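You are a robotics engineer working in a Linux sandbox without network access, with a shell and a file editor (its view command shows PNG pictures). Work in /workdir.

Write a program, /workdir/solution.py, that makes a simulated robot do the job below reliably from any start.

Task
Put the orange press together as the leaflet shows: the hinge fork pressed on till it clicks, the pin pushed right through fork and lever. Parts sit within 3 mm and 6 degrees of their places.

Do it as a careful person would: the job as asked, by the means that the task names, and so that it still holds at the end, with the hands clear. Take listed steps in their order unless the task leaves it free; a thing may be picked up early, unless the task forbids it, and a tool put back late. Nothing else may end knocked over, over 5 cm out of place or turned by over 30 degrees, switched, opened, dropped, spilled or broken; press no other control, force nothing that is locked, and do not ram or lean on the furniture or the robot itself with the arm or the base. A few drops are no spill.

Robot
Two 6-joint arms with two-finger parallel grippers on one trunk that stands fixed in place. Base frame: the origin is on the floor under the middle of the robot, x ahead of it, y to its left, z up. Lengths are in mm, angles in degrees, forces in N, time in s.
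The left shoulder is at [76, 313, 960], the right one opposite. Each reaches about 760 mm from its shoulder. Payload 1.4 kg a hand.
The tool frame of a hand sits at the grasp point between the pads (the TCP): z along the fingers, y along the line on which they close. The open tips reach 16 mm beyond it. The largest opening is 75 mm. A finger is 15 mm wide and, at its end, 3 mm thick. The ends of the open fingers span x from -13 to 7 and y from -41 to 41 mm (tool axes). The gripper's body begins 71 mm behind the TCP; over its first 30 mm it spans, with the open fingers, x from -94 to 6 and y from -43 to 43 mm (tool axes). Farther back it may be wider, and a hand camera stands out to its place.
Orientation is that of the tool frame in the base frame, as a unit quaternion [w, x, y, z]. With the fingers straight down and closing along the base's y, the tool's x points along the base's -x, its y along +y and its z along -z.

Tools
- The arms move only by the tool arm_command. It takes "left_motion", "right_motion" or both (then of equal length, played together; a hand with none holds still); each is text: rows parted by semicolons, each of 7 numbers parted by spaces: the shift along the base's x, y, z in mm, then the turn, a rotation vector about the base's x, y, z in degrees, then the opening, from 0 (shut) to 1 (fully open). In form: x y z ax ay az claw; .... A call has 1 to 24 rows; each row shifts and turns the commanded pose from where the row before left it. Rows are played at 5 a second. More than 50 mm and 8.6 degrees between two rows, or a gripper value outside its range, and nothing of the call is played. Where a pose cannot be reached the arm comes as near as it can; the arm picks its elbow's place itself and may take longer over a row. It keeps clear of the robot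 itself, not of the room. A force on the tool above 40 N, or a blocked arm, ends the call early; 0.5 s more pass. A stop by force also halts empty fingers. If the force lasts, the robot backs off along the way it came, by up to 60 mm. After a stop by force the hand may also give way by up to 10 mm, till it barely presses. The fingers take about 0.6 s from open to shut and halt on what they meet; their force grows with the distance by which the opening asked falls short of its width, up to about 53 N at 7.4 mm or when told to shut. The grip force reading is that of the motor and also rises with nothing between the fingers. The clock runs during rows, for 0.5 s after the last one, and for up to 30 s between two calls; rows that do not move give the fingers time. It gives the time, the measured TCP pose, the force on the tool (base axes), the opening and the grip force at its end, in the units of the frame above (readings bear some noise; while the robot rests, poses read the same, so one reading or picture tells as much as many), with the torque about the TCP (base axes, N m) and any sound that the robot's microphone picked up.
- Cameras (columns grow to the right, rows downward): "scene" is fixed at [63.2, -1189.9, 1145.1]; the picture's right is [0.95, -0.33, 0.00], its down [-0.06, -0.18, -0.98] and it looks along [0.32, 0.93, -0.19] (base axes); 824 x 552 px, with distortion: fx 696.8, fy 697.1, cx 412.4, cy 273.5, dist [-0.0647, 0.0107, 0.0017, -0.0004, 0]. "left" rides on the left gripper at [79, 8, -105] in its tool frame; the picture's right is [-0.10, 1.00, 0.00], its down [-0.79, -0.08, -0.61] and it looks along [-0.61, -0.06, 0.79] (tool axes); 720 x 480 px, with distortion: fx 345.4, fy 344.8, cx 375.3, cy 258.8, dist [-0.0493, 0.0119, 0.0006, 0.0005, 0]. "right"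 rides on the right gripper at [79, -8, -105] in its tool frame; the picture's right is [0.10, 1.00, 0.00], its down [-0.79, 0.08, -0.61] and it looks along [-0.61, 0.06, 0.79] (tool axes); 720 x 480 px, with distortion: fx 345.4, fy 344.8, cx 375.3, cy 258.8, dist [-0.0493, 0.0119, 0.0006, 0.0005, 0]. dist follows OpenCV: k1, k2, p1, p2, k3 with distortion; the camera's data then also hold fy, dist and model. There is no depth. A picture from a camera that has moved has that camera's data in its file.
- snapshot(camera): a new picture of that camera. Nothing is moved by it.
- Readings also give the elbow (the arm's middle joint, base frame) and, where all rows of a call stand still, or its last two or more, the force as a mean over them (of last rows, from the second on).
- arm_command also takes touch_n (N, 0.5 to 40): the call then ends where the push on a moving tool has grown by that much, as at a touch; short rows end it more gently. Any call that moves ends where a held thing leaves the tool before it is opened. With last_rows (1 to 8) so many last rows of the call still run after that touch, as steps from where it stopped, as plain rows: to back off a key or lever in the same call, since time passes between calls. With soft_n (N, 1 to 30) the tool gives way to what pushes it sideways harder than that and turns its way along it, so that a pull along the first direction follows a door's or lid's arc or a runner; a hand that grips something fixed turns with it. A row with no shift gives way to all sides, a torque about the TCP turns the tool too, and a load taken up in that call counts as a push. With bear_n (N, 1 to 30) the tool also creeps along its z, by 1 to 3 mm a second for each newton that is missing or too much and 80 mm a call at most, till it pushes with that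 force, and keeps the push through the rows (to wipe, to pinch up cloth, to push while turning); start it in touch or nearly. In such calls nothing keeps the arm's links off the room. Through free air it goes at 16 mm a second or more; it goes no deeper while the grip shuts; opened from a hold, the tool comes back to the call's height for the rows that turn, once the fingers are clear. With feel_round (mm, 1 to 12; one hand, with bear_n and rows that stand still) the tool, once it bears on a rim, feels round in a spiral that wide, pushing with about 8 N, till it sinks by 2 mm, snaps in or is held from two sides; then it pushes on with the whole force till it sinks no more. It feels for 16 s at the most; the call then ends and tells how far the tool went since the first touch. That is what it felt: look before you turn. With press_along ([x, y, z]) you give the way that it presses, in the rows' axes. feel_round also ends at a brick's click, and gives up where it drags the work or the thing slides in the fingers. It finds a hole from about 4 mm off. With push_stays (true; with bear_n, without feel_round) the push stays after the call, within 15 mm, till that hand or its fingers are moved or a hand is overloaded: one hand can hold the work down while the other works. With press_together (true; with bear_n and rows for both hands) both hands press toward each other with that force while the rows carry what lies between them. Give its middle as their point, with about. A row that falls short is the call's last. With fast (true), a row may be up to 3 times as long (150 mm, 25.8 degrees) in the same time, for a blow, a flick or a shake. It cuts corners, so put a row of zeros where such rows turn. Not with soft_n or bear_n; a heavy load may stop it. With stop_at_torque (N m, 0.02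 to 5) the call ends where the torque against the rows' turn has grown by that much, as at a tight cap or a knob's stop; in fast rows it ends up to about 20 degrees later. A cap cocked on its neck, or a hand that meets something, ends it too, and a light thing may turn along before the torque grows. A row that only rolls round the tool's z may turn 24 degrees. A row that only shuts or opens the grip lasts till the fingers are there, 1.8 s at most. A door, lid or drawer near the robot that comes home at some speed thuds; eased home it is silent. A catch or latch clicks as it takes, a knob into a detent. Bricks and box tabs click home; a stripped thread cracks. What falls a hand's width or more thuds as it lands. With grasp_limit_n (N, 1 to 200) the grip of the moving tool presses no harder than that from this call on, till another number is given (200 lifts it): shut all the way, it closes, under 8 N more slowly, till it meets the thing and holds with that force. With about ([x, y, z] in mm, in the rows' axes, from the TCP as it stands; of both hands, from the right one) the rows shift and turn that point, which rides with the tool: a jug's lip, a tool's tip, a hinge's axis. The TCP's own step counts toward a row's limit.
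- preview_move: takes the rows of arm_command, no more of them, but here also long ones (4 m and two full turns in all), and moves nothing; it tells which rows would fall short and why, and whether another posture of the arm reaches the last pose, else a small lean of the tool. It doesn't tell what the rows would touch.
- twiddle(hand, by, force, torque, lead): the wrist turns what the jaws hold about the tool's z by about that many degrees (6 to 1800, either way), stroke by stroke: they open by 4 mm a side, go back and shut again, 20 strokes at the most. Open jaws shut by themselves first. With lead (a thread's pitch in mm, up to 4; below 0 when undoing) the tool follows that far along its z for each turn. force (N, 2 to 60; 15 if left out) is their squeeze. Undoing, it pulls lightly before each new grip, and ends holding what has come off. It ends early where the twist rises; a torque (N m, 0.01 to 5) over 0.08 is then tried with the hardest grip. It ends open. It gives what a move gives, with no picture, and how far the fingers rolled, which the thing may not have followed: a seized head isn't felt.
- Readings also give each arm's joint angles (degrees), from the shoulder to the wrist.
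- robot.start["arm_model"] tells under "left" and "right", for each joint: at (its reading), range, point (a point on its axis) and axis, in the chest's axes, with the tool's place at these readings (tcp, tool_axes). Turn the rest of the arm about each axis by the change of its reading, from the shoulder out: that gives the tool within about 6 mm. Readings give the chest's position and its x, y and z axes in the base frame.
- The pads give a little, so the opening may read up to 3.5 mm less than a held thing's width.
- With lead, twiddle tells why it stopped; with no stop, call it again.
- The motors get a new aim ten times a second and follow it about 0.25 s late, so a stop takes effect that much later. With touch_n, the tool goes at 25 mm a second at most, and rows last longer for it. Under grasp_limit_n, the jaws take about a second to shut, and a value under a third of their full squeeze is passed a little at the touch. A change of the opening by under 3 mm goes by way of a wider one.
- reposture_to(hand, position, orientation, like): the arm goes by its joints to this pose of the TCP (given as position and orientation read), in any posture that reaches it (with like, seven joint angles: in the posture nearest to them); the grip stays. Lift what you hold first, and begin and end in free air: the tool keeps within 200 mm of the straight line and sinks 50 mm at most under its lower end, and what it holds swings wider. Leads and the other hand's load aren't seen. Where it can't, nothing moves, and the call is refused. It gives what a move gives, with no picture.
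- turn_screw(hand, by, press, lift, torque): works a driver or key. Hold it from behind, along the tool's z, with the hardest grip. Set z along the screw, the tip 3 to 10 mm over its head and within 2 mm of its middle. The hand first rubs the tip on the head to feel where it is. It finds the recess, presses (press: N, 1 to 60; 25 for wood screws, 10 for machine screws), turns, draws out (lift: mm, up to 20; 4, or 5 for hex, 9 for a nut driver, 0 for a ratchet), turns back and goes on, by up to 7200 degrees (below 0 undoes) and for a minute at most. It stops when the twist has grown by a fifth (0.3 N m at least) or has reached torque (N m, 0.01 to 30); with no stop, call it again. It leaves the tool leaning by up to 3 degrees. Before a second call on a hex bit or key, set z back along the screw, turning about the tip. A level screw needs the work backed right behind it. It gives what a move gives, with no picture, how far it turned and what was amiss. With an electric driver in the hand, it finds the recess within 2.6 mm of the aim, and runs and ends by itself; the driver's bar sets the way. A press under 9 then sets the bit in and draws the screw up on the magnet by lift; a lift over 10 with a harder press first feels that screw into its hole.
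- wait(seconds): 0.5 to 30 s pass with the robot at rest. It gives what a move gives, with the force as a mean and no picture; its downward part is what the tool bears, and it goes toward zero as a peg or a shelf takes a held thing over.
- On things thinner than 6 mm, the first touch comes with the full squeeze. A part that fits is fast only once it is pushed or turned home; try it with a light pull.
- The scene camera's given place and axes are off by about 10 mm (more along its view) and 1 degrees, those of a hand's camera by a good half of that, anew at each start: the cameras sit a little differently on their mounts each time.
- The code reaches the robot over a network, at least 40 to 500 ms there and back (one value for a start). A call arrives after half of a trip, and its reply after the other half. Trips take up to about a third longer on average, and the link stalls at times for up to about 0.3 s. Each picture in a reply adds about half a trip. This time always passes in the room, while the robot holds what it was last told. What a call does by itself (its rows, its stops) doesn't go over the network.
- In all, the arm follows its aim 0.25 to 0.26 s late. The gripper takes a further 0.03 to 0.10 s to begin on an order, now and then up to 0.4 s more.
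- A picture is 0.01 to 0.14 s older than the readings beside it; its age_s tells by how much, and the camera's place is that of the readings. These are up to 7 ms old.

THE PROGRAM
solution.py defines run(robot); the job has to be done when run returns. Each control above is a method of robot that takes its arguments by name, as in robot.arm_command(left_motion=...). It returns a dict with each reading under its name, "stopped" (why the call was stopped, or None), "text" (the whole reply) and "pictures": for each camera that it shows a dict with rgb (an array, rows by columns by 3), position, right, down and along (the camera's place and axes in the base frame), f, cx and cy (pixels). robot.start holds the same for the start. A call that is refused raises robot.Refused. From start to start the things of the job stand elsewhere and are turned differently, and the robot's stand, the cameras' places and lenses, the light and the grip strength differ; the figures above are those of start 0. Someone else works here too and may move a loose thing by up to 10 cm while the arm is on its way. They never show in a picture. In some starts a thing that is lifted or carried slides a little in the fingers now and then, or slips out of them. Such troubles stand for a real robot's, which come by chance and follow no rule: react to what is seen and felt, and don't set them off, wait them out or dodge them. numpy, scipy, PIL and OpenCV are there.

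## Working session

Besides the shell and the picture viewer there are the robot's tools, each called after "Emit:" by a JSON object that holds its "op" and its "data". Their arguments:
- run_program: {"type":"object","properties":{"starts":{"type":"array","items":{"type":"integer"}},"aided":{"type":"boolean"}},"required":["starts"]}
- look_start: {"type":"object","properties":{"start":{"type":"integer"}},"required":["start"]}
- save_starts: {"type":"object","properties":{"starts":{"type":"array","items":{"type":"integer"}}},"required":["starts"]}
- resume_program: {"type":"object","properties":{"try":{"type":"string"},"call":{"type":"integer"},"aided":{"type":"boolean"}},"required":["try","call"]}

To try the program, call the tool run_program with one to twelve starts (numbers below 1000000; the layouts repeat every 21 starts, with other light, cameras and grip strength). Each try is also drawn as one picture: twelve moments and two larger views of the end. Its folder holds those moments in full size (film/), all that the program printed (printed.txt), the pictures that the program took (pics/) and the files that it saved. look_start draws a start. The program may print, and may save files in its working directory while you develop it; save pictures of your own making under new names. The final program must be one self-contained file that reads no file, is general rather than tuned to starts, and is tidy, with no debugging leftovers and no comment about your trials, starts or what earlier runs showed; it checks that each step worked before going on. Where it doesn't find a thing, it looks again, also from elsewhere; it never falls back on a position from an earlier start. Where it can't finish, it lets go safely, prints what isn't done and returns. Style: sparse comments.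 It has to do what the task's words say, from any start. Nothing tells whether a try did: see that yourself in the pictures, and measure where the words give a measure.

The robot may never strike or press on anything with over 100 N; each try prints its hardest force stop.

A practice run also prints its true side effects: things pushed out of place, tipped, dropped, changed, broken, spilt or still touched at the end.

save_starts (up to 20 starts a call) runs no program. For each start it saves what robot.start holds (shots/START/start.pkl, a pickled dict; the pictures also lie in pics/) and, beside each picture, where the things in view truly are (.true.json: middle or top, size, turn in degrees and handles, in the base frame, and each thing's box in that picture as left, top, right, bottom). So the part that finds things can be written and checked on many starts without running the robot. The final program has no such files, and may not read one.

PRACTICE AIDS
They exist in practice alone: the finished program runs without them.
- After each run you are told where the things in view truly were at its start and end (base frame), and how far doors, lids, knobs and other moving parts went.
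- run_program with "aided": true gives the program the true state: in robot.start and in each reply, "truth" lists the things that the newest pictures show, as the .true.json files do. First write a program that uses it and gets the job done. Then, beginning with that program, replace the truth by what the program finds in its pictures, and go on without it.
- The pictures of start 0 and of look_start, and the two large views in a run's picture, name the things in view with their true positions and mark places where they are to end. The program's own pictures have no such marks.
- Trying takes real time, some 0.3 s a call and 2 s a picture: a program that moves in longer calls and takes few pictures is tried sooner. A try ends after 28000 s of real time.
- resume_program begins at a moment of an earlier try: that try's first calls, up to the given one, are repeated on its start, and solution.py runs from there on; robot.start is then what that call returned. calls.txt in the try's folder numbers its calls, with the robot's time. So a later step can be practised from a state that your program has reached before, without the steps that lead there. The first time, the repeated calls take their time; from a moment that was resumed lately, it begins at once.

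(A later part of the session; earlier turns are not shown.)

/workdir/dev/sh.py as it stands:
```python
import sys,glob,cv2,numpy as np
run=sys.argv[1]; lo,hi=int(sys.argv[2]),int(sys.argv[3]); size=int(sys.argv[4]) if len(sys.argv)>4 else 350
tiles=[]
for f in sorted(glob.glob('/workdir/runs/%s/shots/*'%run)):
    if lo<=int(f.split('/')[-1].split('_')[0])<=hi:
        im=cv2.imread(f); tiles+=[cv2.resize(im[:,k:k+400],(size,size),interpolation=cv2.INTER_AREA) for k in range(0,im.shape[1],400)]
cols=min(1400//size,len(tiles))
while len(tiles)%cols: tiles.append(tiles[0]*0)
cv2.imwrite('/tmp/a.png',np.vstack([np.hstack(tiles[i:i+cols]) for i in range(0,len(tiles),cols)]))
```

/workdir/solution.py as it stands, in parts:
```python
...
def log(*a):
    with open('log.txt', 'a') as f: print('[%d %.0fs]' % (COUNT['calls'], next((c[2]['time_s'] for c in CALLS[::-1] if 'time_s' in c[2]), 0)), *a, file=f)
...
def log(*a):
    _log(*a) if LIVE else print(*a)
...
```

View /workdir/runs/037_start101/film.png

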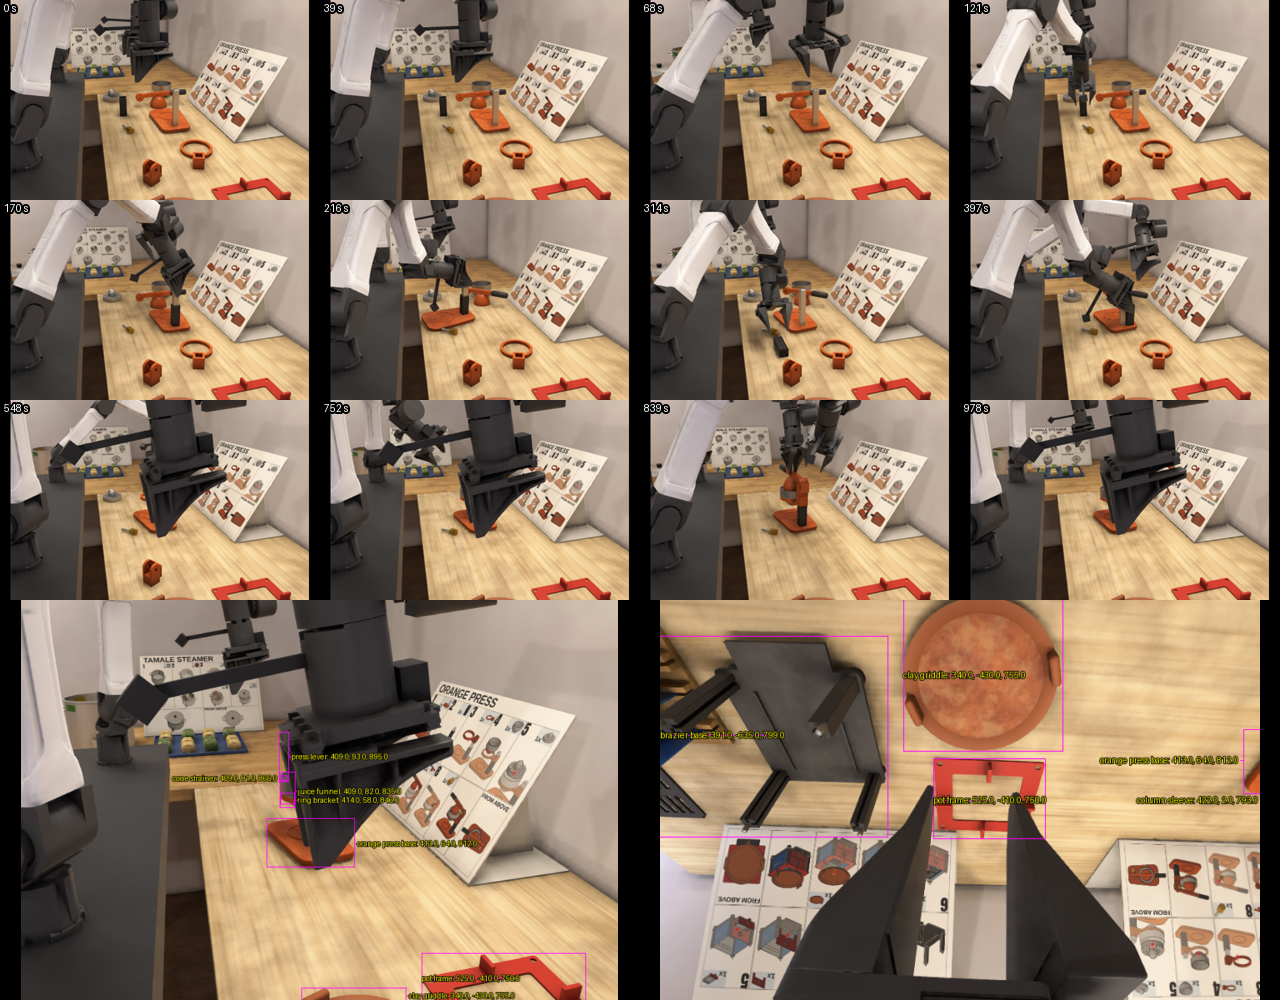

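```bash
cd /workdir/dev; sed -n '/^\[80 /,/^\[97 /p' ../runs/037_start101/log.txt | cut -c1-200; python sh.py 037_start101 80 92; cat src/h_room.py
```

```text
[80 156s] measure 0.99/162 0.93/188 0.98/197 0.95/47 [ 0.2 -0.1  0.1] [0.  0.1 0.2]
[80 156s] entered 0 -13.1 [-0.5  0.7  0. ] 0.1 [3.1 2.  0.5]
[81 159s] slid 97.8 [ 0.7 -0.2  0. ] [-0.1 -0.7  0.2]
[82 160s] slid 78.5 [1.6 0.8 0. ] [ 0.  -0.9  0.9]
[83 162s] slid 64.0 [ 0.8 -1.9  0. ] [0.8 2.2 2.9]
[84 163s] slid 63.6 [ 0.8 -2.   0. ] [0.3 2.3 9. ]
[87 167s] measure 0.70/181 0.20/162 0.64/146 0.29/46 [-0.2 -0.5  0.3] [-0.1  0.4  0.3]
[89 167s] feel 0.24 [ 0.3  0.1  1.   0.2  0.3 -0.1]
[89 167s] feel 0.41 [14.6 -0.6 23.4 -0.7 -0.   0.2]
[89 167s] feel 0.39 [ 6.3 -0.3 13.4 -0.1  2.4  0.2]
[89 167s] feel 0.40 [15.6 -0.6 24.5 -0.8 -0.5  0. ]
[89 167s] feel 0.42 [14.1 -0.6 22.7 -0.7  0.1  0.1]
[89 167s] feel 0.36 [10.3 -0.1 15.2 -0.2 -1.  -0.2]
[92 170s] measure 0.72/180 0.22/161 0.65/145 0.30/46 [ 0.1 -0.4 -0.2] [-0.2  0.2  0. ]
[92 170s] UNSURE
[93 173s] put back
[94 175s] stopped right out of reach , approached as far as the arm can: row 5 (row 5: the arm would meet the other arm; short by 11.0 mm and 4.0 degrees)
right joints
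[95 176s] anchor True (6.1510903041133025, 1.7749973870786422)
[97 186s] move fell short right (78.17769059945454, 14.832316512444207)


# ---------------------------------------------------------------- the room

# Hand poses high over the bench: x, distance to the arm's side, heading, lean.
LOOKOUTS = ((340, 170, -25, 20), (350, 60, -40, 25), (340, 200, -10, 10), (330, 220, 10, 25), (330, 50, -60, 10))


class Stuck(Exception):
    pass


class Room:
    """What is known of the bench, and how the arms move over it."""

    def __init__(self, robot):
        self.arms, self.kit = [Arm(robot, side) for side in ('left', 'right')], make_kit()
        self.base, self.leaflet, self.parts = None, None, {}
        self.floor, self.clutter, self.margin = TABLE + 150, np.array([[2000., 0, 0]]), np.zeros(GRID.shape[:2])
        self.rng = np.random.default_rng(0)

    def other(self, arm):
        return self.arms[arm is self.arms[0]]

    def bodies(self, *but):
        return [b for b in (self.base, self.leaflet, *self.parts.values()) if b is not None and b not in but]

    def obstacles(self, *but):
        points = [self.clutter] + [apply(b.T, b.shape.cloud(4 + 6 * (b is self.leaflet))) for b in self.bodies(*but)]
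        if self.base is not None and self.leaflet is None:
            points += [apply(self.base.T @ shift(x, 100, 0), leaflet_shape().cloud(15)) for x in (-200, 80)]
        return np.vstack(points)

    def space(self, arm):
        points = np.r_[self.obstacles(arm.load), self.other(arm).skin(self.other(arm).q)]
        if arm.load is None:
            return Space(arm, points, floor=self.floor)
        return Space(arm, points, apply(arm.hold, arm.load.shape.cloud(8)), self.floor)

    def move(self, arm, q, rest=2, shoo=True):
        """Takes the arm to a posture by a clear way, sending the other arm aside if need be. False if there is none."""
        arm.bias = np.eye(4)
        way, other = self.space(arm).path(arm.q, q, max(arm.width, arm.opening)), self.other(arm)
        stopped = 'out of reach'
        if way is not None:
            arm.parked = False
            stopped = arm.play(np.r_[way[1:-1:2], [q]], rest)
            if not stopped and rest and apart(arm.tool, arm.aimed)[0] > 20:
                log('move fell short', arm.side, apart(arm.tool, arm.aimed))  # dev
                arm.steer(arm.tool)
                return False
        else:  # dev
            log('no way', arm.side, np.degrees(q))  # dev
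        if stopped == 'out of reach' and shoo and other.load is None and not other.parked:
            self.park(other, False)
            return self.move(arm, q, rest, False)
        return not stopped

    def park(self, arm, shoo=True):
        if not arm.parked:
            arm.parked = self.move(arm, arm.joints(pose(aim(0, 10), (300, arm.sign * 430, 985)))[0], 0, shoo)

    def look_at(self, arm, target, radius, near, far, merit=lambda q: 0, ignore=(), steep=.7):
        """A view of a place from where it shows freely, or None."""
        q, cameras = viewpoints(arm, target, near, far, seed=self.rng.integers(1 << 30))
        if not len(q):
            return None
        space, others = self.space(arm), self.bodies(*ignore)
        score = merit(q) - .25 * norm(q - arm.q, axis=1) + 1.5 * np.minimum(-cameras[:, 2, 2], steep)
        picks = [k for k in np.argsort(-score)[:60] if space.clearance(q[k:k + 1], arm.width)[0] > 30][:12]
        score[picks] += [3 * clarity(arm.imagine(cameras[k]), target, radius, others, False) for k in picks]
        for k in sorted(picks, key=lambda k: -score[k])[:3]:
            if self.move(arm, q[k]):
                return arm.look()

    def survey(self):
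        views = []
        for arm in self.arms:
            views += self.first_sight(arm)
            for _ in range(10):
                seen = np.array([v.q for v in views if v.arm is arm])
                novelty = lambda q: 1.5 * np.minimum(norm((q[:, None] - seen) * [1, 1, 1, 1, 1, .6], axis=2).min(1), 1.5)
                view = self.look_at(arm, apply(self.base.T, (-50, 0, 50)), 110, 270, 400, novelty, [self.base])
                if view is not None:
                    views.append(view)
                    self.sight_base(view, 50 if len(arm.sightings) < 3 else 24)
                if len(arm.sightings) > 5:
                    break
            for x, y in ((620, 270), (340, 230)):
                views.append(self.look_at(arm, np.array([x, arm.sign * y, TABLE]), 130, 300, 400))
            self.park(arm)
        views = [v for v in views if v is not None]
        for view in views:
            view.T = view.arm.tools(view.q)[0] @ view.arm.mount
        mark('survey', (self, views))  # dev
        self.find_leaflet(views)
        self.find_parts(views)
        self.map_table(views)
        self.floor = TABLE

    def first_sight(self, arm):
        """Places the camera on the hand, and looks round until it has seen the base."""
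        views = []
        for x, y, yaw, tilt in LOOKOUTS:
            if not self.move(arm, arm.joints(pose(aim(arm.sign * yaw, tilt), (x, arm.sign * y, 980)))[0]):
                continue
            views.append(arm.look())
            if len(views) == 1:
                arm.grip(0, 4)
                arm.find_mount(views + [arm.look()])
                arm.grip(75, 4)
            score, body = find(BASE, views[-1:], [], slop=5)
            if score > .6:
                if self.base is None:
                    self.base = Body(BASE.shape, on_table(body.T))
                views[-1].T = self.base.T @ inv(body.T) @ views[-1].T
                self.floor = TABLE + 85
                self.sight_base(views[-1], 8)
                return views
        if self.base is None or not views:
            raise Stuck('the base of the press was not found')
        return views

    def sight_base(self, view, reach):
        """Calibrates the arms by a view in which both the plate and the column can be matched."""
        outlines, _ = register(view, [self.base], reach, spins=(-3, 0, 3) if reach > 30 else (0,))
        start, plate = view.T, shift(apply(self.base.T, BASE.anchor))
        for orbit in np.radians(level(np.r_[circle(2.5, 4), circle(5, 8), [[0, 0]]], 0)):
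            column = outlines[0].P[:, 2] > 60
            if support(outlines, 150) > .68 and column.sum() > 20 and outlines[0].support(column) > .55:
                view.arm.sightings.append(sighting(view, outlines, self.base))
                return calibrate(self.arms, self.base)
            view.T = plate @ pose(rotv(orbit)) @ inv(plate) @ start
            outlines, _ = register(view, [self.base], 8)

    def find_leaflet(self, views):
        """The leaflet stands somewhere behind the base."""
        offsets = np.stack(np.meshgrid(np.arange(-180, 181, 5.), np.arange(-50, 61, 4.), 0), -1).reshape(-1, 3)
        offsets, best = offsets @ self.base.T[:3, :3].T, []
        for yaw in np.arange(-8, 9, 2):
            body = Body(leaflet_shape(), self.base.T @ pose(rot(Z, yaw), (-62, 125, 0)), rims_only=True)
            score = sum(o.rate(o.view.project(apply(body.T, o.P) + offsets[:, None]))
                        for o in (Outline(v, body, [self.base], step=15, most=50, margin=-100) for v in views) if len(o.P))
            best.append((np.max(score), shifted(body.T, offsets[np.argmax(score)])))
        body.T = max(best, key=lambda b: b[0])[1]
        if joint_fit(body, views, [self.base]) > .4:
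            self.leaflet = body

    def find_parts(self, views):
        for name in ('lever', 'ring', 'funnel', 'strainer', 'sleeve', 'fork', 'pin'):
            score, body = find(self.kit[name], views, self.bodies(), rests=self.kit[name].rests[:1])
            log('found', name, '%.2f' % score, body and apply(body.T, body.shape.middle))  # dev
            if score > .5:
                self.parts[name] = body

    def map_table(self, views):
        """Notes how much bare wood there is round each place, and the things that are no part of the job."""
        images = lambda v: (v.wood, np.minimum(v.light, v.masks[ORANGE - 1]))
        (wood, clay), _ = table_layers(views, images, self.bodies(), 0, 5)
        prints = [apply(b.T, b.shape.cloud(8))[:, :2] for b in self.parts.values()]
        under = cKDTree(np.vstack(prints or [[0, 0]])).query(GRID)[0] < 25
        self.margin = cv2.distanceTransform(((wood > .5) | under).astype(np.uint8), cv2.DIST_L2, 3) * CELL
        clay = cv2.morphologyEx(((clay > .6) & ~under).astype(np.uint8), cv2.MORPH_OPEN, np.ones((2, 2))) > 0
        self.clutter = np.vstack([self.clutter] + [level(GRID[clay], TABLE + z) for z in (12, 30)])
```

View /tmp/a.png

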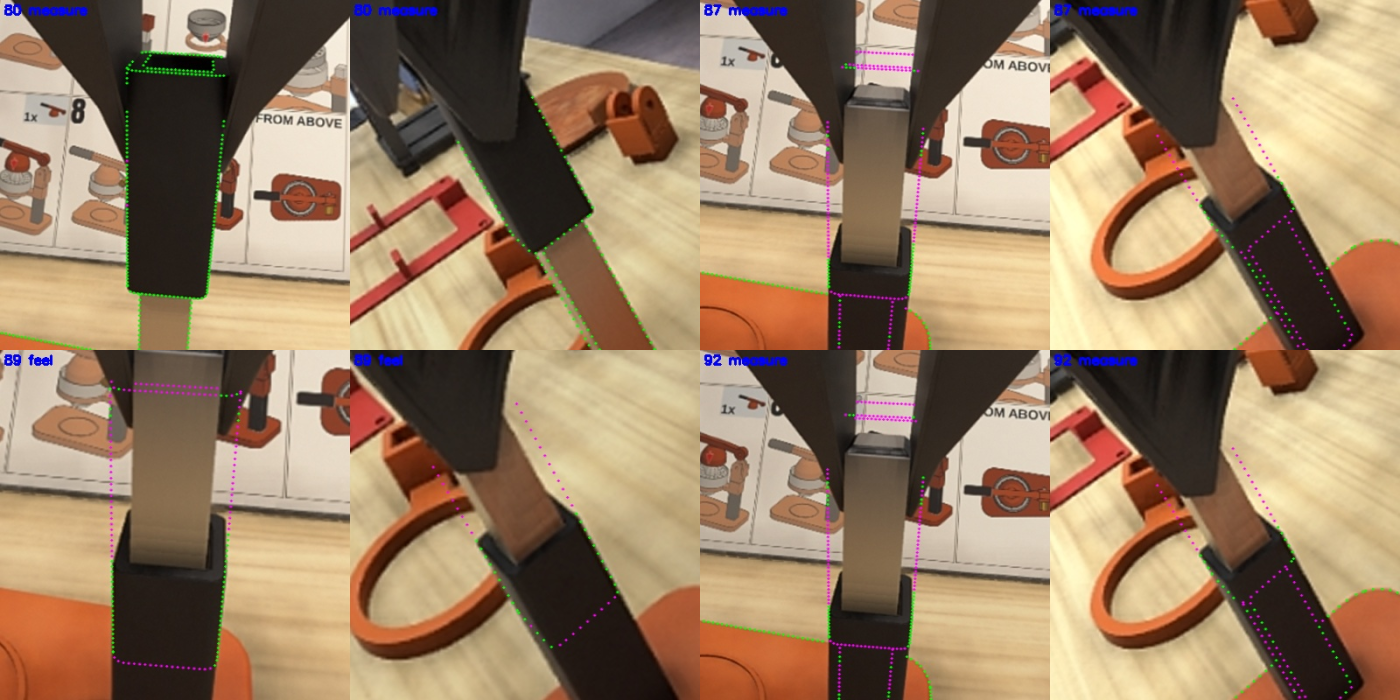

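```bash
cd /workdir/dev; python - <<'EOF'
import pickle,glob,re,collections,numpy as np
C=pickle.load(open('/workdir/runs/037_start101/calls.pkl','rb'))
for k in range(76,112):
    n,kw,r=C[k]
    if 'right_gripper_width' in r: print(k+1,n,r['right_gripper_width'],r['right_grip_force'],r['right_position'],r['right_wrist_force'],r['stopped'],r.get('heard'))
print(C[82][2]['text'][:900])
# width changes while a part is held, over all runs
for d in sorted(glob.glob('/workdir/runs/0[23]*')):
    if int(d.split('/')[-1][:3])<22: continue
    try: C=pickle.load(open(d+'/calls.pkl','rb')); L=open(d+'/log.txt').read().split('\n')
    except OSError: continue
    off=int(L[-2].split()[0][1:]); name=None
    if not L[0].startswith('[') or int(L[0].split()[0][1:])>100: continue
    for l in L:
        w=l.split()
        if len(w)<4: continue
        if w[2]=='leg': name,side=w[3],w[4]
        if w[2]=='gripped':
            k=int(w[0][1:])-1; side='left' if 'left_motion' in C[k][1] else 'right'; w0=float(w[3]); W=[]
            for n,kw,r in C[k:]:
                if side+'_motion' in kw:
                    if float(kw[side+'_motion'].split()[-1])>0: break
                    W.append(r[side+'_gripper_width'])
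            W=np.array(W); ch=W[(np.abs(W-w0)>1.5)]
            if len(ch): print(d[-12:],name,k,w0,'->',ch[0],ch[-1],len(ch),'of',len(W))
EOF
```

```text
77 arm_command 26.0 60.0 [465.7, -16.4, 935.2] [-1.0, 0.5, -0.8] None None
78 arm_command 26.0 60.5 [464.9, -16.2, 927.0] [3.1, 2.0, 0.5] None None
81 arm_command 26.0 59.4 [465.3, -15.0, 908.5] [-0.1, -0.7, 0.2] None None
82 arm_command 26.0 60.0 [464.4, -14.0, 889.3] [0.0, -0.9, 0.9] None None
83 arm_command 18.1 60.0 [466.7, -14.9, 874.7] [0.8, 2.2, 2.9] None None
84 arm_command 18.1 59.4 [466.3, -14.7, 874.2] [0.3, 2.3, 9.0] None None
85 arm_command 18.1 59.9 [466.6, -15.4, 874.4] [0.3, 0.5, 1.9] None None
90 arm_command 18.1 59.8 [466.6, -15.4, 874.4] [0.3, -0.4, 2.3] None None
93 arm_command 18.1 60.0 [448.8, -24.2, 895.7] [6.8, 6.2, -17.4] None None
94 arm_command 18.1 59.8 [431.3, -30.4, 888.7] [1.7, -3.0, -9.0] None None
95 reposture_to 18.0 59.9 [432.2, -33.3, 884.5] [-1.1, -4.9, -2.9] None None
96 arm_command 18.0 59.7 [432.2, -33.4, 884.7] [-1.3, -5.0, -1.9] None None
97 arm_command 18.0 59.8 [379.8, 160.3, 893.0] [11.0, 1.0, 4.5] None None
98 arm_command 18.0 60.0 [389.2, 155.1, 889.4] [4.4, 0.1, -3.0] None None
99 arm_command 19.0 60.0 [351.8, 142.7, 890.0] [12.0, -5.5, 8.5] None None
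100 arm_command 18.6 59.9 [358.8, 138.1, 888.5] [4.6, -1.7, -1.1] None None
101 arm_command 19.5 60.0 [348.9, 102.1, 871.6] [7.9, -3.2, 3.7] None None
102 arm_command 18.7 60.0 [352.3, 100.3, 871.5] [-1.9, -5.4, 1.3] None None
103 arm_command 24.2 60.1 [403.2, 208.3, 877.7] [3.5, -13.6, 8.7] None None
104 arm_command 24.3 60.2 [407.8, 202.6, 878.8] [-0.8, -2.8, 0.3] None None
105 arm_command 17.3 59.8 [425.0, 277.6, 879.1] [6.2, -8.1, 4.5] None None
106 arm_command 17.3 59.8 [431.1, 271.5, 879.7] [0.6, 3.5, -1.8] None None
107 arm_command 17.3 59.6 [403.1, 93.3, 874.1] [-2.8, 6.6, 5.4] None None
108 arm_command 17.3 59.6 [403.1, 93.3, 874.1] [-1.9, 7.9, 5.4] None None
109 arm_command 17.3 59.7 [402.4, 96.0, 875.6] [-2.0, 2.7, -0.5] None None
110 arm_command 17.3 60.1 [401.8, 97.7, 875.3] [0.6, 3.6, 0.1] None None
111 arm_command 41.2 0.1 [400.3, 100.4, 873.4] [0.3, 0.5, -0.3] None None
112 arm_command 41.2 0.0 [400.9, 99.8, 925.3] [0.0, -0.2, 0.2] None None
time_s: 161.9
left_position: [465.6, 118.4, 970.6]
left_orientation: [0.35, 0.827, 0.421, -0.124]
left_wrist_force: [-0.1, 0.1, 0.0]
left_ft_torque: [0.02, 0.02, 0.02]
left_gripper_width: 75.0
left_grip_force: 0.1
left_joint angles: [14.5, 17.7, 0.0, 92.7, 50.0, 50.2, -104.3]
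left_elbow: [157.6, 276.5, 1209.0]
right_position: [466.7, -14.9, 874.7]
right_orientation: [0.252, -0.024, 0.967, -0.005]
right_wrist_force: [0.8, 2.2, 2.9]
right_ft_torque: [-0.52, 0.31, -0.14]
right_gripper_width: 18.1
right_grip_force: 60.0
right_joint angles: [38.3, 39.3, 0.0, 77.1, 39.8, 107.5, 31.6]
right_elbow: [206.0, -182.0, 1165.9]
right joints allow a turn about the tool's z of: [80.0, -20.0]
chest position: [0.0, 0.2, 960.1]
chest axes: [[1.0, 0.0, 0.0], [0.0, 1.0, -0.0001], [0.0, 0.0001, 1.0]]
/022_start37 lever 284 15.7 -> 0.0 0.0 1 of 2
/022_start88 lever 335 22.8 -> 0.0 0.0 2 of 3
/022_start88 pin 408 19.5 -> 0.0 0.0 1 of 2
/023_start51 ring 97 7.7 -> 0.2 0.2 2 of 3
/024_start52 lever 302 15.7 -> 0.0 0.0 2 of 4
/024_start53 fork 238 30.0 -> 0.1 0.1 2 of 5
s/026_start4 ring 154 29.6 -> 0.1 0.1 3 of 4
/027_start11 sleeve 87 26.1 -> 0.2 0.2 2 of 4
/027_start11 ring 168 29.5 -> 0.0 0.0 4 of 6
/027_start11 fork 669 35.4 -> 0.0 0.0 2 of 4
/028_start64 pin 348 19.7 -> 0.0 0.0 2 of 3
/030_start75 fork 262 35.6 -> 0.1 0.1 2 of 4
/030_start83 ring 102 29.2 -> 0.0 0.0 3 of 4
/030_start87 lever 283 15.6 -> 0.3 0.3 1 of 3
037_start101 sleeve 55 26.0 -> 18.1 17.3 20 of 38
037_start102 pin 337 7.0 -> 0.0 0.0 3 of 5
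037_start103 lever 340 22.9 -> 0.3 0.3 2 of 4
037_start103 pin 490 19.6 -> 0.0 0.0 3 of 4
```

```bash
cd /workdir/dev; sed -n '/^\[155 /,/^\[234 /p' ../runs/037_start101/log.txt | grep -E "measure|feel" | cut -c1-160 | head -40; python sh.py 037_start101 160 176; cat src/g_find.py
```

```text
[157 322s] feel 0.92 [-0.2 -0.1 -0.8 -0.2  1.2  0.3]
[160 330s] feel 0.91 [-0.1  0.1  0.2  0.2  0.1 -0.1]
[163 334s] measure 0.33/35 0.89/144 0.16/239 0.93/87 [ 0.4 -0.4 -0.6] [-0.3 -0.4  0. ]
[171 345s] measure 0.44/25 0.91/144 0.13/227 0.93/87 [ 0.2 -0.1 -0.5] [-0.1 -0.3 -0.1]
[175 349s] measure 0.58/26 0.89/144 0.13/224 0.99/65 [-0.1 -0.4 -0.1] [-0.  -0.9 -0.1]
[184 363s] measure 0.05/134 0.40/144 0.14/156 0.97/60 [ 0.  -0.1  0.2] [-0.1 -1.4 -0.7]
[186 363s] feel 0.51 [ 0.1  0.1  0.9 -0.7  0.1 -0.3]
[186 363s] feel 0.51 [ 0.1  0.2  0.9 -0.8  0.1 -0.4]
[186 363s] feel 0.51 [ 0.1  0.2  0.9 -0.8  0.1 -0.4]
[186 363s] feel 0.51 [ 0.1  0.2  0.9 -0.7  0.1 -0.4]
[186 363s] feel 0.52 [ 0.1  0.2  0.9 -0.5  0.1 -0.3]
[186 363s] feel 0.51 [ 0.1  0.2  1.  -0.9  0.1 -0.5]
[189 366s] measure 0.06/130 0.40/144 0.14/156 0.97/61 [-0.2 -0.4  0.1] [-0.2 -1.4 -0.8]
[193 373s] measure 0.10/180 0.39/143 0.16/184 0.95/62 [0.2 0.2 0.3] [ 0.5 -0.8 -0.3]
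[195 373s] feel 0.54 [ 0.9 -0.1  0.2 -0.5  0.1 -0.5]
[195 373s] feel 0.54 [ 0.9 -0.1  0.2 -0.5  0.1 -0.5]
[195 373s] feel 0.54 [ 0.9 -0.1  0.2 -0.5  0.  -0.4]
[195 373s] feel 0.53 [ 0.9 -0.1  0.1 -0.5  0.  -0.4]
[195 373s] feel 0.54 [ 0.9 -0.1  0.2 -0.4  0.1 -0.4]
[195 373s] feel 0.47 [ 0.7 -0.1  0.5 -0.7  0.5 -0.5]
[198 377s] measure 0.09/182 0.39/142 0.17/183 0.94/62 [0.2 0.  0.4] [ 0.4 -0.7 -0.3]
[202 385s] measure 0.13/204 0.39/141 0.16/186 0.93/61 [0.  0.2 0.2] [-0.1 -0.7 -0.1]
[204 385s] feel 0.51 [ 0.2 -0.3  0.5  0.6  0.2  0.1]
[204 385s] feel 0.52 [ 0.8 -0.2  1.3 -1.3 -0.  -0.9]
[204 385s] feel 0.51 [ 0.8 -0.3  1.3 -1.2 -0.  -0.8]
[204 385s] feel 0.50 [ 0.2 -0.3  0.5  0.6  0.1  0.2]
[204 385s] feel 0.52 [ 0.8 -0.2  1.2 -1.  -0.  -0.7]
[204 385s] feel 0.51 [ 0.8 -0.2  1.3 -1.  -0.  -0.8]
[207 388s] measure 0.13/202 0.39/142 0.16/186 0.92/60 [ 0.2 -0.2  0.1] [ 0.1 -1.  -0.5]
[212 398s] measure 0.11/275 0.40/142 0.17/185 0.88/63 [-0.1 -0.1 -0.1] [-0.  -0.8 -0.5]
[214 398s] feel 0.50 [-0.2  0.4  0.   0.2  0.1 -0.3]
[214 398s] feel 0.50 [-0.2  0.4  0.   0.3  0.1 -0.3]
[214 398s] feel 0.50 [-0.2  0.4  0.   0.3  0.1 -0.3]
[214 398s] feel 0.50 [-0.2  0.3  0.   0.3  0.  -0.3]
[214 398s] feel 0.47 [ 1.2  0.4 -1.3  0.6 -2.2 -0.2]
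[214 398s] feel 0.47 [ 10.    1.1 -10.    1.5 -15.3  -0.4]
[217 402s] measure 0.11/275 0.39/142 0.18/185 0.84/64 [-0.2 -0.1 -0.1] [ 0.1 -0.8 -0.5]
[220 408s] measure 0.12/246 0.40/142 0.17/182 0.85/59 [-0.  -0.3 -0. ] [ 0.1 -0.9 -0.4]
[222 408s] feel 0.50 [-0.1  0.2  0.2  0.8 -0.1  0.4]
[222 408s] feel 0.50 [-0.1  0.2  0.2  0.7 -0.1  0.3]


# ---------------------------------------------------------------- finding things on the table

CELL = 5.
GRID = np.stack(np.meshgrid(np.arange(150, 900, CELL), np.arange(-560, 560, CELL), indexing='ij'), -1)
PLATE = np.array([(x, y, 15.) for y in (-38, 38, 0) for x in (-30, 10, -68, -104, -140)])


def table_layers(views, images, others, height, margin=2):
    """Images of each view laid out on the table's grid and averaged, and how many views show each cell."""
    total, count = 0, 0
    for view in views:
        C = apply(inv(view.T), np.dstack([GRID, np.full(GRID.shape[:2], TABLE + height)]))
        uv = view.pixel(C)
        shown = ((C[..., 2] > 40) * view.inside(uv) * (1 - share(view.cover(others, margin), uv)))
        total, count = total + np.array([share(image, uv) * shown for image in images(view)]), count + shown
    return total / (count + .01), count


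def seeds(part, rest, views, others, centre, radius, count):
    """Places where the views agree on a patch of the part's colour and size with wood round it."""
    def blur(layer, mm):
        return cv2.GaussianBlur(layer * weight, (0, 0), mm / CELL) / (cv2.GaussianBlur(weight, (0, 0), mm / CELL) + .15)

    height = apply(rest, part.anchor)[2]
    (colour, wood), seen = table_layers(views, lambda v: (v.masks[part.colour - 1], v.wood), others, height)
    weight = seen / (seen + .25 * len(views) ** .5)
    score = (blur(colour, part.size / 3.5) - blur(colour, part.size)) * ramp(blur(wood, part.size + 15), .1, .45)
    score *= norm(GRID - centre[:2], axis=2) < radius
    found = []
    while len(found) < count and score.max() > .06:
        found.append(GRID.reshape(-1, 2)[score.argmax()])
        score *= norm(GRID - found[-1], axis=2) > max(part.size * .7, 22)
    return [np.r_[p, TABLE + height] for p in found]


def on_table(T):
    return pose(rot(Z, heading(T)), (*T[:2, 3], TABLE))


def steady(body, slop=1.):
    """Ties a loose body to lying on the table as body.rest has it or, without a rest, to where it is."""
    if body.rest is None:
        return Tie(body, 8 * slop, 8 * slop)
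    flat = pose(rot(Z, heading(body.T @ inv(body.rest))) @ body.rest[:3, :3], (*body.T[:2, 3], TABLE + body.rest[2, 3]))
    degrees = slop * (.7 if np.abs(body.rest[2, :3]).max() > .999 or body.shape.radius < 35 else 3)
    middle = shift(body.shape.middle)
    return Tie(body, (25, 25, 1.5 * slop), (degrees, degrees, 25), T=flat @ middle, at=middle)


def clarity(view, point, radius, others, by_size=True):
    """How large and how freely a ball round the point shows in a view."""
    ball = unit(np.random.default_rng(0).normal(size=(40, 3))) * radius * [.7, .7, .3] + point
    C = apply(inv(view.T), ball)
    free = (C[:, 2] > 40) & view.inside(view.pixel(C)) & (cast(view, view.occluders(others), C / C[:, 2:])[0] > C[:, 2])
    return free.mean() ** 3 * (300 / norm(point - view.T[:3, 3])) ** by_size


def hunt(part, rest, seed, view, others, slop=1.):
    """Fits of the part, lying as rest, near a seed point in one view: (support, body), the best first."""
    def placed(yaw, at):
        return Body(part.shape, pose(rot(Z, yaw), at) @ shift(-apply(rest, part.anchor)) @ rest, rest)

    def trial(yaw, at, reach):
        outline = Outline(view, placed(yaw, at), others, step=4, most=90)
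        pixels, score = slide([outline], reach) if len(outline.P) > 10 else (0, 0)
        return score * len(outline.P) ** .3, yaw, view.onto(view.project(at) + pixels, at[2])[0]

    span = 360 / part.turns(rest)
    reach = 16 if slop < 2 and rest is part.rests[0] else 26
    step = span / np.ceil(span / min(900 / part.shape.radius, 15)) if span > 20 else span
    trials = sorted((trial(yaw, seed, reach) for yaw in np.arange(0, span - 1, step)), key=lambda t: -t[0])
    fits, tried = [], []
    for _, yaw, at in trials:
        if len(fits) < 3 and all(abs((yaw - other + span / 2) % span - span / 2) > 1.5 * step for other in tried):
            tried.append(yaw)
            finer = yaw + step * np.arange(-2, 3) / 4 if span > 20 else [yaw]
            _, yaw, at = max((trial(turn, at, 8) for turn in finer), key=lambda t: t[0])
            body = placed(yaw, at)
            reaches = (12, 8, 6, 4, 3, 2, 2) if slop > 2 else (7, 4, 3, 2, 2)
            fits.append((support(fit([(view, body)], [steady(body, slop)], others, reaches)[0]), body))
    return sorted(fits, key=lambda t: -t[0])


def find(part, views, others, centre=np.zeros(3), radius=2000, rests=None, slop=1., enough=.62, plate=None):
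    """The best fit of a part on the table, or on the plate of a base, in these views: its score and its body.
    Unless rests are named, it may lie in any of its ways, or lean on something."""
    best, tried, ways, judge = (0, None), [], rests or part.rests, support if rests else credit
    if plate is None:
        places = [seeds(part, rest, views, others, centre, radius, 5 if len(ways) == 1 else 3) for rest in ways]
    else:
        ways = [shifted(rest, PLATE[0, 2] * Z) for rest in ways]
        places = [level(apply(plate.T, PLATE)[:, :2], TABLE + apply(rest, part.anchor)[2]) for rest in ways]
    for rank in range(max(map(len, places))):
        for rest, seed in [(rest, found[rank]) for rest, found in zip(ways, places) if rank < len(found)]:
            clear = np.array([clarity(v, seed, part.shape.radius, others) for v in views])
            ranked = [views[k] for k in np.argsort(-clear)[:3] if clear[k] > .25 * clear.max()]
            fits = hunt(part, rest, seed, ranked[0], others, slop)[:2] if ranked else []
            if len(ranked) > 1 or rests is None:
                fits = [(joint_fit(body, ranked, others, judge) if score > .25 else score, body) for score, body in fits]
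                tried += [(score, body.T, ranked) for score, body in fits if score > .12 and rests is None]
            if fits:
                # Of rival fits, one must not win by having its weak side hidden.
                shown = [sum(len(Outline(v, body, others).P) for v in ranked) for _, body in fits]
                best = max(best, fits[np.argmax([f[0] * n ** .7 for f, n in zip(fits, shown)])], key=lambda t: t[0])
        if best[0] > enough:
            return best
    for _, T, ranked in sorted((t for t in tried if len(t[2]) > 1), key=lambda t: -t[0])[:5]:
        body = roam(Body(part.shape, T, None), ranked, others, 14, 14, (1, .7, .5, .5, .35, .25, .15))
        best = max(best, (joint_fit(body, ranked, others, judge) - .05, body), key=lambda t: t[0])
    return best


def joint_fit(body, views, others, judge=support):
    """Fits a body on the table to several views, whose cameras may give a little. Returns its score."""
    poses = [v.T for v in views]
    ties = [steady(body)] + [Tie(v, 2, .5) for v in views]
    score = judge(fit([(v, body) for v in views], ties, others, (7, 4, 3, 2, 2))[0])
    for v, T in zip(views, poses):
        v.T = T
    return score
```

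View /tmp/a.png

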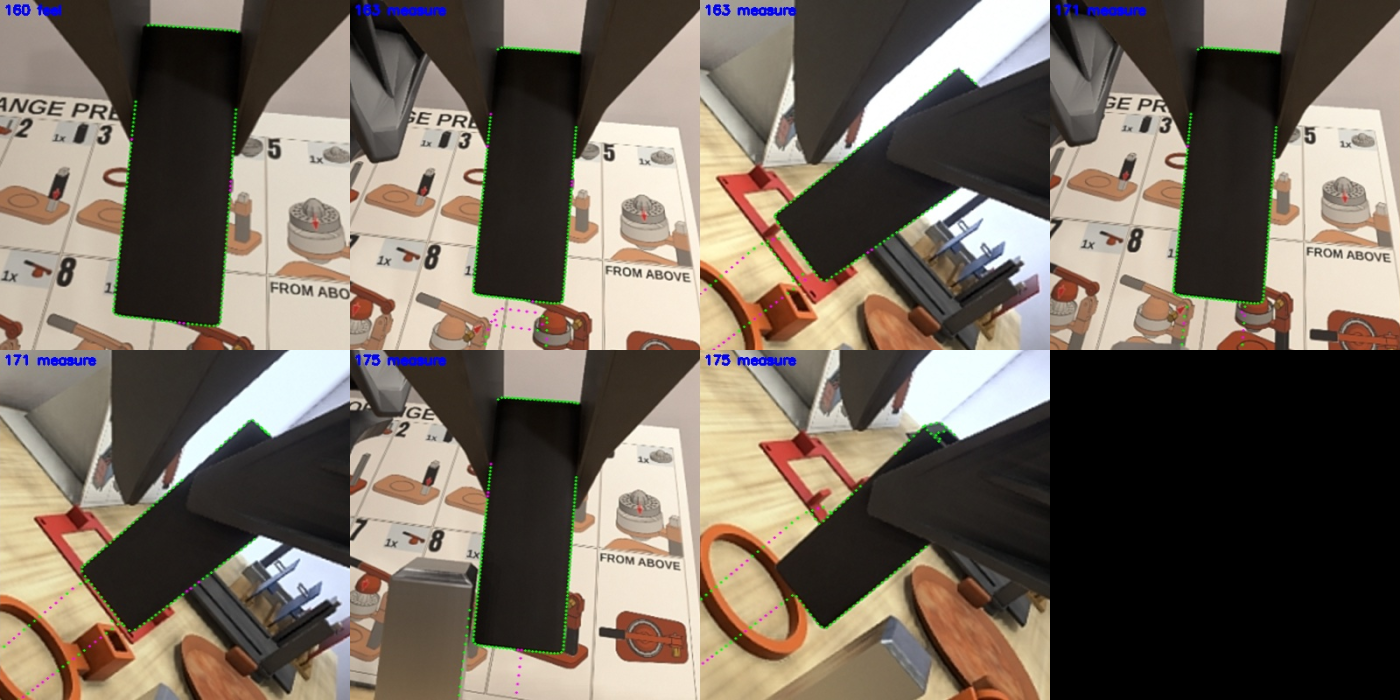

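```bash
cd /workdir/dev; grep -v -E "respot|feel |take miss|inspect|seat\? (sl|ri|fu|st|fo)" ../runs/037_start103/log.txt | cut -c1-170 | sed -n '/leg lever/,/leg pin/p' | sed -E 's/measure .* ([0-9.]+\/[0-9]+) \[.*/m \1/' | head -70; echo; grep -v -E "measure|respot|feel |take miss|inspect|seat\? (sl|ri|fu|st|fo)" ../runs/037_start91/log.txt | cut -c1-170 | sed -n '/leg pin/,$p' | head -70
```

```text
[313 473s] leg lever left hops 2 cost 9.2 grasp [-58.9   0.   61.2] [ 0. -1.  0.] [-0.2  0.  -1. ] 0.0 0.0 None
[321 490s] gripped 15.8 57.9
[329 502s] set down [-0.9 -0.6  1.1 -0.1  0.1 -0.1]
[333 507s] seat? lever -121.8 [227.4 149.2   0. ] 31.3
[333 507s] swing? -104.6
[333 507s] leg lever left hops 1 cost 3.9 grasp [-142.2   -5.    61.3] [0.  0.7 0.7] [ 0.2  0.7 -0.7] 0.8 0.8 None
[341 523s] gripped 22.9 57.9
[345 530s] anchor True (0.23651727211801726, 5.310347801440595e-05)
[345 530s] DROPPED lever [559.4  25.2 923. ]
[347 534s] seek lever 0.89 (array([544.5, 103.8, 775.8]), array([ 0., -0.,  1.]))
[347 534s] seat? lever -123.4 [245.8  79.8   0. ] 47.6
[347 534s] swing? -15.5
[347 534s] leg lever left hops 1 cost 7.0 grasp [-140.4   -6.1   59.8] [0.  0.5 0.9] [-0.   0.9 -0.5] 3.0 3.0 None
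[361 553s] gripped 23.6 57.7
[366 562s] SLID 0.47 [-2.   0.1 29.  -0.   7.8  0. ]
[370 568s] m 0.29/174
[375 572s] m 0.32/175
[375 572s] skid [ 0.  -0.3  0. ] [-1.5 -0.5  0. ]
[390 594s] m 0.22/123
[392 594s] SLID 0.42 [16.3 -3.4 33.   1.9 14.4  0.4]
[395 596s] m 0.39/161
[395 596s] poised 0.5 -16.8 [ 10.7 -30.2   0. ] 15.5
[401 604s] m 0.23/125
[403 604s] SLID 0.45 [17.1 -2.3 25.5  1.5 11.5 -0.3]
[406 607s] m 0.42/163
[406 607s] poised 0.5 -9.0 [  7.7 -26.6   0. ] 11.8
[412 614s] m 0.23/137
[414 614s] SLID 0.48 [20.9  1.5 19.4  0.2 10.7 -1.1]
[417 617s] m 0.44/167
[417 617s] poised 0.4 -2.0 [  7.4 -25.4   0. ] 11.1
[419 617s] m 0.50/157
[421 617s] SLID 0.73 [-2.5 -1.7 -3.1  3.8  0.3 -3.6]
[423 617s] m 0.76/157
[423 617s] poised 28.6 -2.6 [  7.3 -23.2   0. ] 15.3
[423 617s] skid [ 0.  -0.2  0. ] [-1.5  0.7  0. ]
[427 624s] m 0.67/156
[427 624s] poised 0.5 7.0 [1.3 2.4 0. ] 0.5
[431 627s] m 0.71/128
[431 627s] poised 0.4 5.2 [ 2.  -2.4  0. ] 0.4
[435 631s] m 0.67/131
[435 631s] poised 0.6 5.7 [ 1.1 -1.5  0. ] 0.1
[438 633s] m 0.70/131
[438 633s] poised 0.4 6.4 [ 0.9 -1.7  0. ] 0.2
[439 635s] touch -8.4 [1.8 0.5 0. ] [ 0.5 -0.1 -3.5]
[440 638s] rub 0 -33.3 [6.1 3.3 0. ] [-0.7  0.  -0.8]
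[442 638s] m 0.68/129
[442 638s] entered 0 -32.0 [8.2 0.6 0. ] 3.1 [-0.7  0.  -0.8]
[445 640s] m 0.74/125
[445 640s] home 0 0.0 -0.9 [2.2 0.5 0. ] 0.3 [ 0.2  1.5 -1. ] 
[448 642s] m 0.71/118
[448 642s] home 1 0.0 -0.9 [2.1 0.4 0. ] 0.2 [-0.1  3.1 -0.6] 
[451 647s] m 0.71/109
[451 647s] home 2 2.0 -0.1 [ 1.7 -0.4  0. ] 1.5 [-1.2  3.1 -1.3] 
[454 652s] m 0.68/105
[454 652s] home 3 2.5 -0.0 [ 1.9 -0.9  0. ] 1.9 [-1.6  2.7 -1.9] 
[457 657s] m 0.66/102
[457 657s] home 4 3.0 -0.1 [ 1.6 -1.   0. ] 2.3 [-2.6  4.3  0.1] 
[460 662s] m 0.66/96
[460 662s] home 5 3 -0.3 [ 1.3 -0.7  0. ] 2.3 [-1.3  4.6 -2.4] 
[463 667s] m 0.67/100
[463 667s] home 6 3 -0.5 [ 1.7 -0.7  0. ] 2.4 [-0.2  5.2 -1. ] 
[463 667s] swing 3.9 (-0.4502481330375723, array([ 1.7, -0.7,  0. ]), 2.3929312939861873)
[470 674s] m 0.74/115
[470 674s] swing -0.2 (-0.40067052702881156, array([ 1.5, -0.1,  0. ]), 1.6874514272464338)
[475 679s] m 0.75/121
[475 679s] seat? lever 0.9 [ 0.8 -0.5  0. ] 3.2
[475 679s] swing? -0.3
[475 679s] seat? lever 0.9 [ 0.8 -0.5  0. ] 3.2
[475 679s] swing? -0.3
[479 689s] seat? lever -0.5 [ 1.1 -0.7  0. ] 2.8

[408 650s] leg pin left hops 1 cost 5.6 grasp [  0.  -20.7   7.4] [-1.  0.  0.] [ 0.   0.8 -0.6] 0.0 0.8 None
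[423 675s] seat? pin 177.8 [-77.4   0.  156.1] 71.4
[423 675s] leg pin right hops 2 cost 6.8 grasp [  0.  -11.    8.2] [-1.  0.  0.] [ 0.  -0.2 -1. ] 0.0 0.0 None
[427 689s]   search 0.80 [ -3.2   2.3  -1.   -0.    0.3 -11.3]
[428 691s] seat? pin 187.9 [-76.7   0.  157.1] 82.7
[428 691s] leg pin left hops 1 cost 7.3 grasp [  0.  -20.7   7.4] [-1.  0.  0.] [ 0.   0.8 -0.6] 0.0 0.8 None
[441 713s] gripped 19.6 53.2
[448 724s] skid [-0.2  0.   0.9] [-0.3  0.   1.3]
[452 729s] poised 0.3 3.4 [-0.3  0.  -2.2] 0.3
[460 740s] poised 0.4 2.7 [ 0.1  0.  -2.3] 0.2
[464 744s] poised 0.5 3.0 [ 0.   0.  -2.5] 0.5
[470 751s] poised 0.4 2.1 [ 0.6  0.  -2.4] 0.2
[471 753s] touch -3.2 [1.  0.  0.7] [-0.7  0.4 -0.6]
[472 755s] rub 0 -9.0 [ 1.3  0.  -0.3] [ 1.6 -3.6  0.2]
[474 755s] entered 0 -8.8 [0.9 0.  0.3] 0.4 [ 1.6 -3.6  0.2]
[475 757s] slid 20.9 [0.4 0.  1.7] [-0.7  0.  -0.1]
[476 758s] slid 13.5 [0.4 0.  1.5] [-1.8  0.4  0.4]
[477 759s] slid 5.8 [0.5 0.  1.4] [-1.2  1.1 -0.3]
[478 761s] slid 3.8 [0.6 0.  1.6] [-4.3  1.2  0.1]
[481 764s] home 0 1.0 3.0 [0.3 0.  0.5] 0.4 [-3.2  1.8 -0.3] 
[484 768s] home 1 0.0 3.0 [0.  0.  0.4] 0.7 [-2.2 -0.4  0.9] 
[487 773s] home 2 2.0 3.1 [-0.6  0.   0. ] 1.3 [-6.3  1.7 -0.5] 
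[490 779s] home 3 2.5 3.2 [-0.7  0.  -0.2] 1.2 [-7.8  2.3 -1.5] 
[493 784s] home 4 3.0 3.2 [-0.9  0.  -0.4] 1.6 [-4.4 -0.8  0.5] 
[496 790s] home 5 3 3.3 [-0.8  0.  -1.7] 1.8 [-8.6  3.8 -2.8] 
[499 795s] home 6 3 3.0 [-0.8  0.  -1.4] 1.8 [-7.3  0.3 -1.2] 
[504 802s] seat? pin 3.5 [-0.1  0.  -2.4] 3.5
[508 810s] on press pin 0.81 [-3.4 -0.   0.2  0.4 -1.9 -1.3]
[508 810s] on press pin 0.36 [-13.3   0.4  -0.2   0.4  -0.8  -0. ]
[508 810s] on press pin 0.81 [-3.5 -0.   0.2  0.5 -1.9 -1.2]
[508 810s] on press pin 0.81 [-3.4 -0.   0.2  0.5 -1.9 -1.3]
[508 810s] on press pin 0.81 [-3.4  0.   0.3  1.1 -2.3 -1.1]
[508 810s] seat? pin 3.5 [-0.8  0.  -1.4] 2.3
[508 810s] leg pin right hops 1 cost 2.3 grasp [  0.  -17.5   9. ] [-1.  0.  0.] [ 0.   0.5 -0.9] 0.8 0.8 None
[516 827s] gripped 19.7 53.0
[521 836s] slid 0.7 [-0.6  0.  -0.8] [-2.7 -0.9 -0.2]
[524 838s] home 0 0.0 1.3 [-0.3  0.  -0.3] 0.4 [-2.9 -0.9  0.6] 
[529 844s] seat? pin 2.0 [-0.1  0.  -1.3] 1.5
[529 844s] seat? pin 2.0 [-0.1  0.  -1.3] 1.5
[533 850s] seat? lever 1.0 [0.  0.4 0. ] 2.1
[533 850s] swing? -0.7
[533 850s] seat? pin 1.2 [-0.4  0.  -1.5] 2.1
```

```bash
cd /workdir/dev; python - <<'EOF'
import glob,re,collections,numpy as np
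M=collections.defaultdict(list)
for d in sorted(glob.glob('/workdir/runs/0[23]*')):
    if not 22<=int(d.split('/')[-1][:3])<=37 or '101' in d: continue
    try: L=open(d+'/log.txt').read().split('\n')
    except OSError: continue
    name=None
    for l in L:
        w=l.split()
        if len(w)<4: continue
        if w[2]=='leg': name=w[3]
        if w[2]=='measure':
            v=np.array([tuple(map(float,x.split('/'))) for x in w if '/' in x]).reshape(l.count('[')-1,-1,2)[:,:-1].reshape(-1,2)
            s=v[:,0]@v[:,1]/max(v[:,1].sum(),40); M[name].append((s,v[:,1].sum()))
            if s<.5: print(d[-12:],name,l[:150])
for n,v in M.items():
    v=np.array(v); print(n,len(v),np.percentile(v[:,0],[0,1,2,5,50]).round(2),np.percentile(v[:,1],[0,1,5,50]))
EOF
```

```text
/027_start41 funnel [297 615s] measure 0.25/80 0.02/6 0.10/328 0.86/278 0.93/133 0.63/11 0.78/270 0.35/203 [ 0.1 -0.1 -0.7] [-0.4  0.1  0.6]
/030_start80 fork [409 843s] measure 0.07/47 0.00/0 0.27/2 0.25/249 0.40/88 0.50/201 0.28/11 0.00/0 0.44/38 0.33/139 0.39/165 0.40/122 [-0.6  0.  -1.1] [-0.4  0.6  0.3]
sleeve 480 [0.72 0.82 0.84 0.86 0.95] [120.   196.85 219.   325.5 ]
ring 461 [0.77 0.8  0.83 0.87 0.93] [115.  126.6 218.  347. ]
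funnel 425 [0.48 0.78 0.79 0.8  0.85] [187.   235.24 420.6  761.  ]
strainer 405 [0.79 0.8  0.8  0.81 0.87] [641.  675.2 719.2 847. ]
fork 430 [0.31 0.8  0.81 0.83 0.87] [600.   630.58 682.   918.5 ]
lever 579 [0.66 0.81 0.82 0.83 0.9 ] [118.   195.68 277.9  489.  ]
pin 600 [0.53 0.76 0.77 0.79 0.83] [ 362.    504.88  925.55 1240.  ]
None 37 [0.86 0.86 0.86 0.86 0.9 ] [417.   424.92 448.6  485.  ]
```

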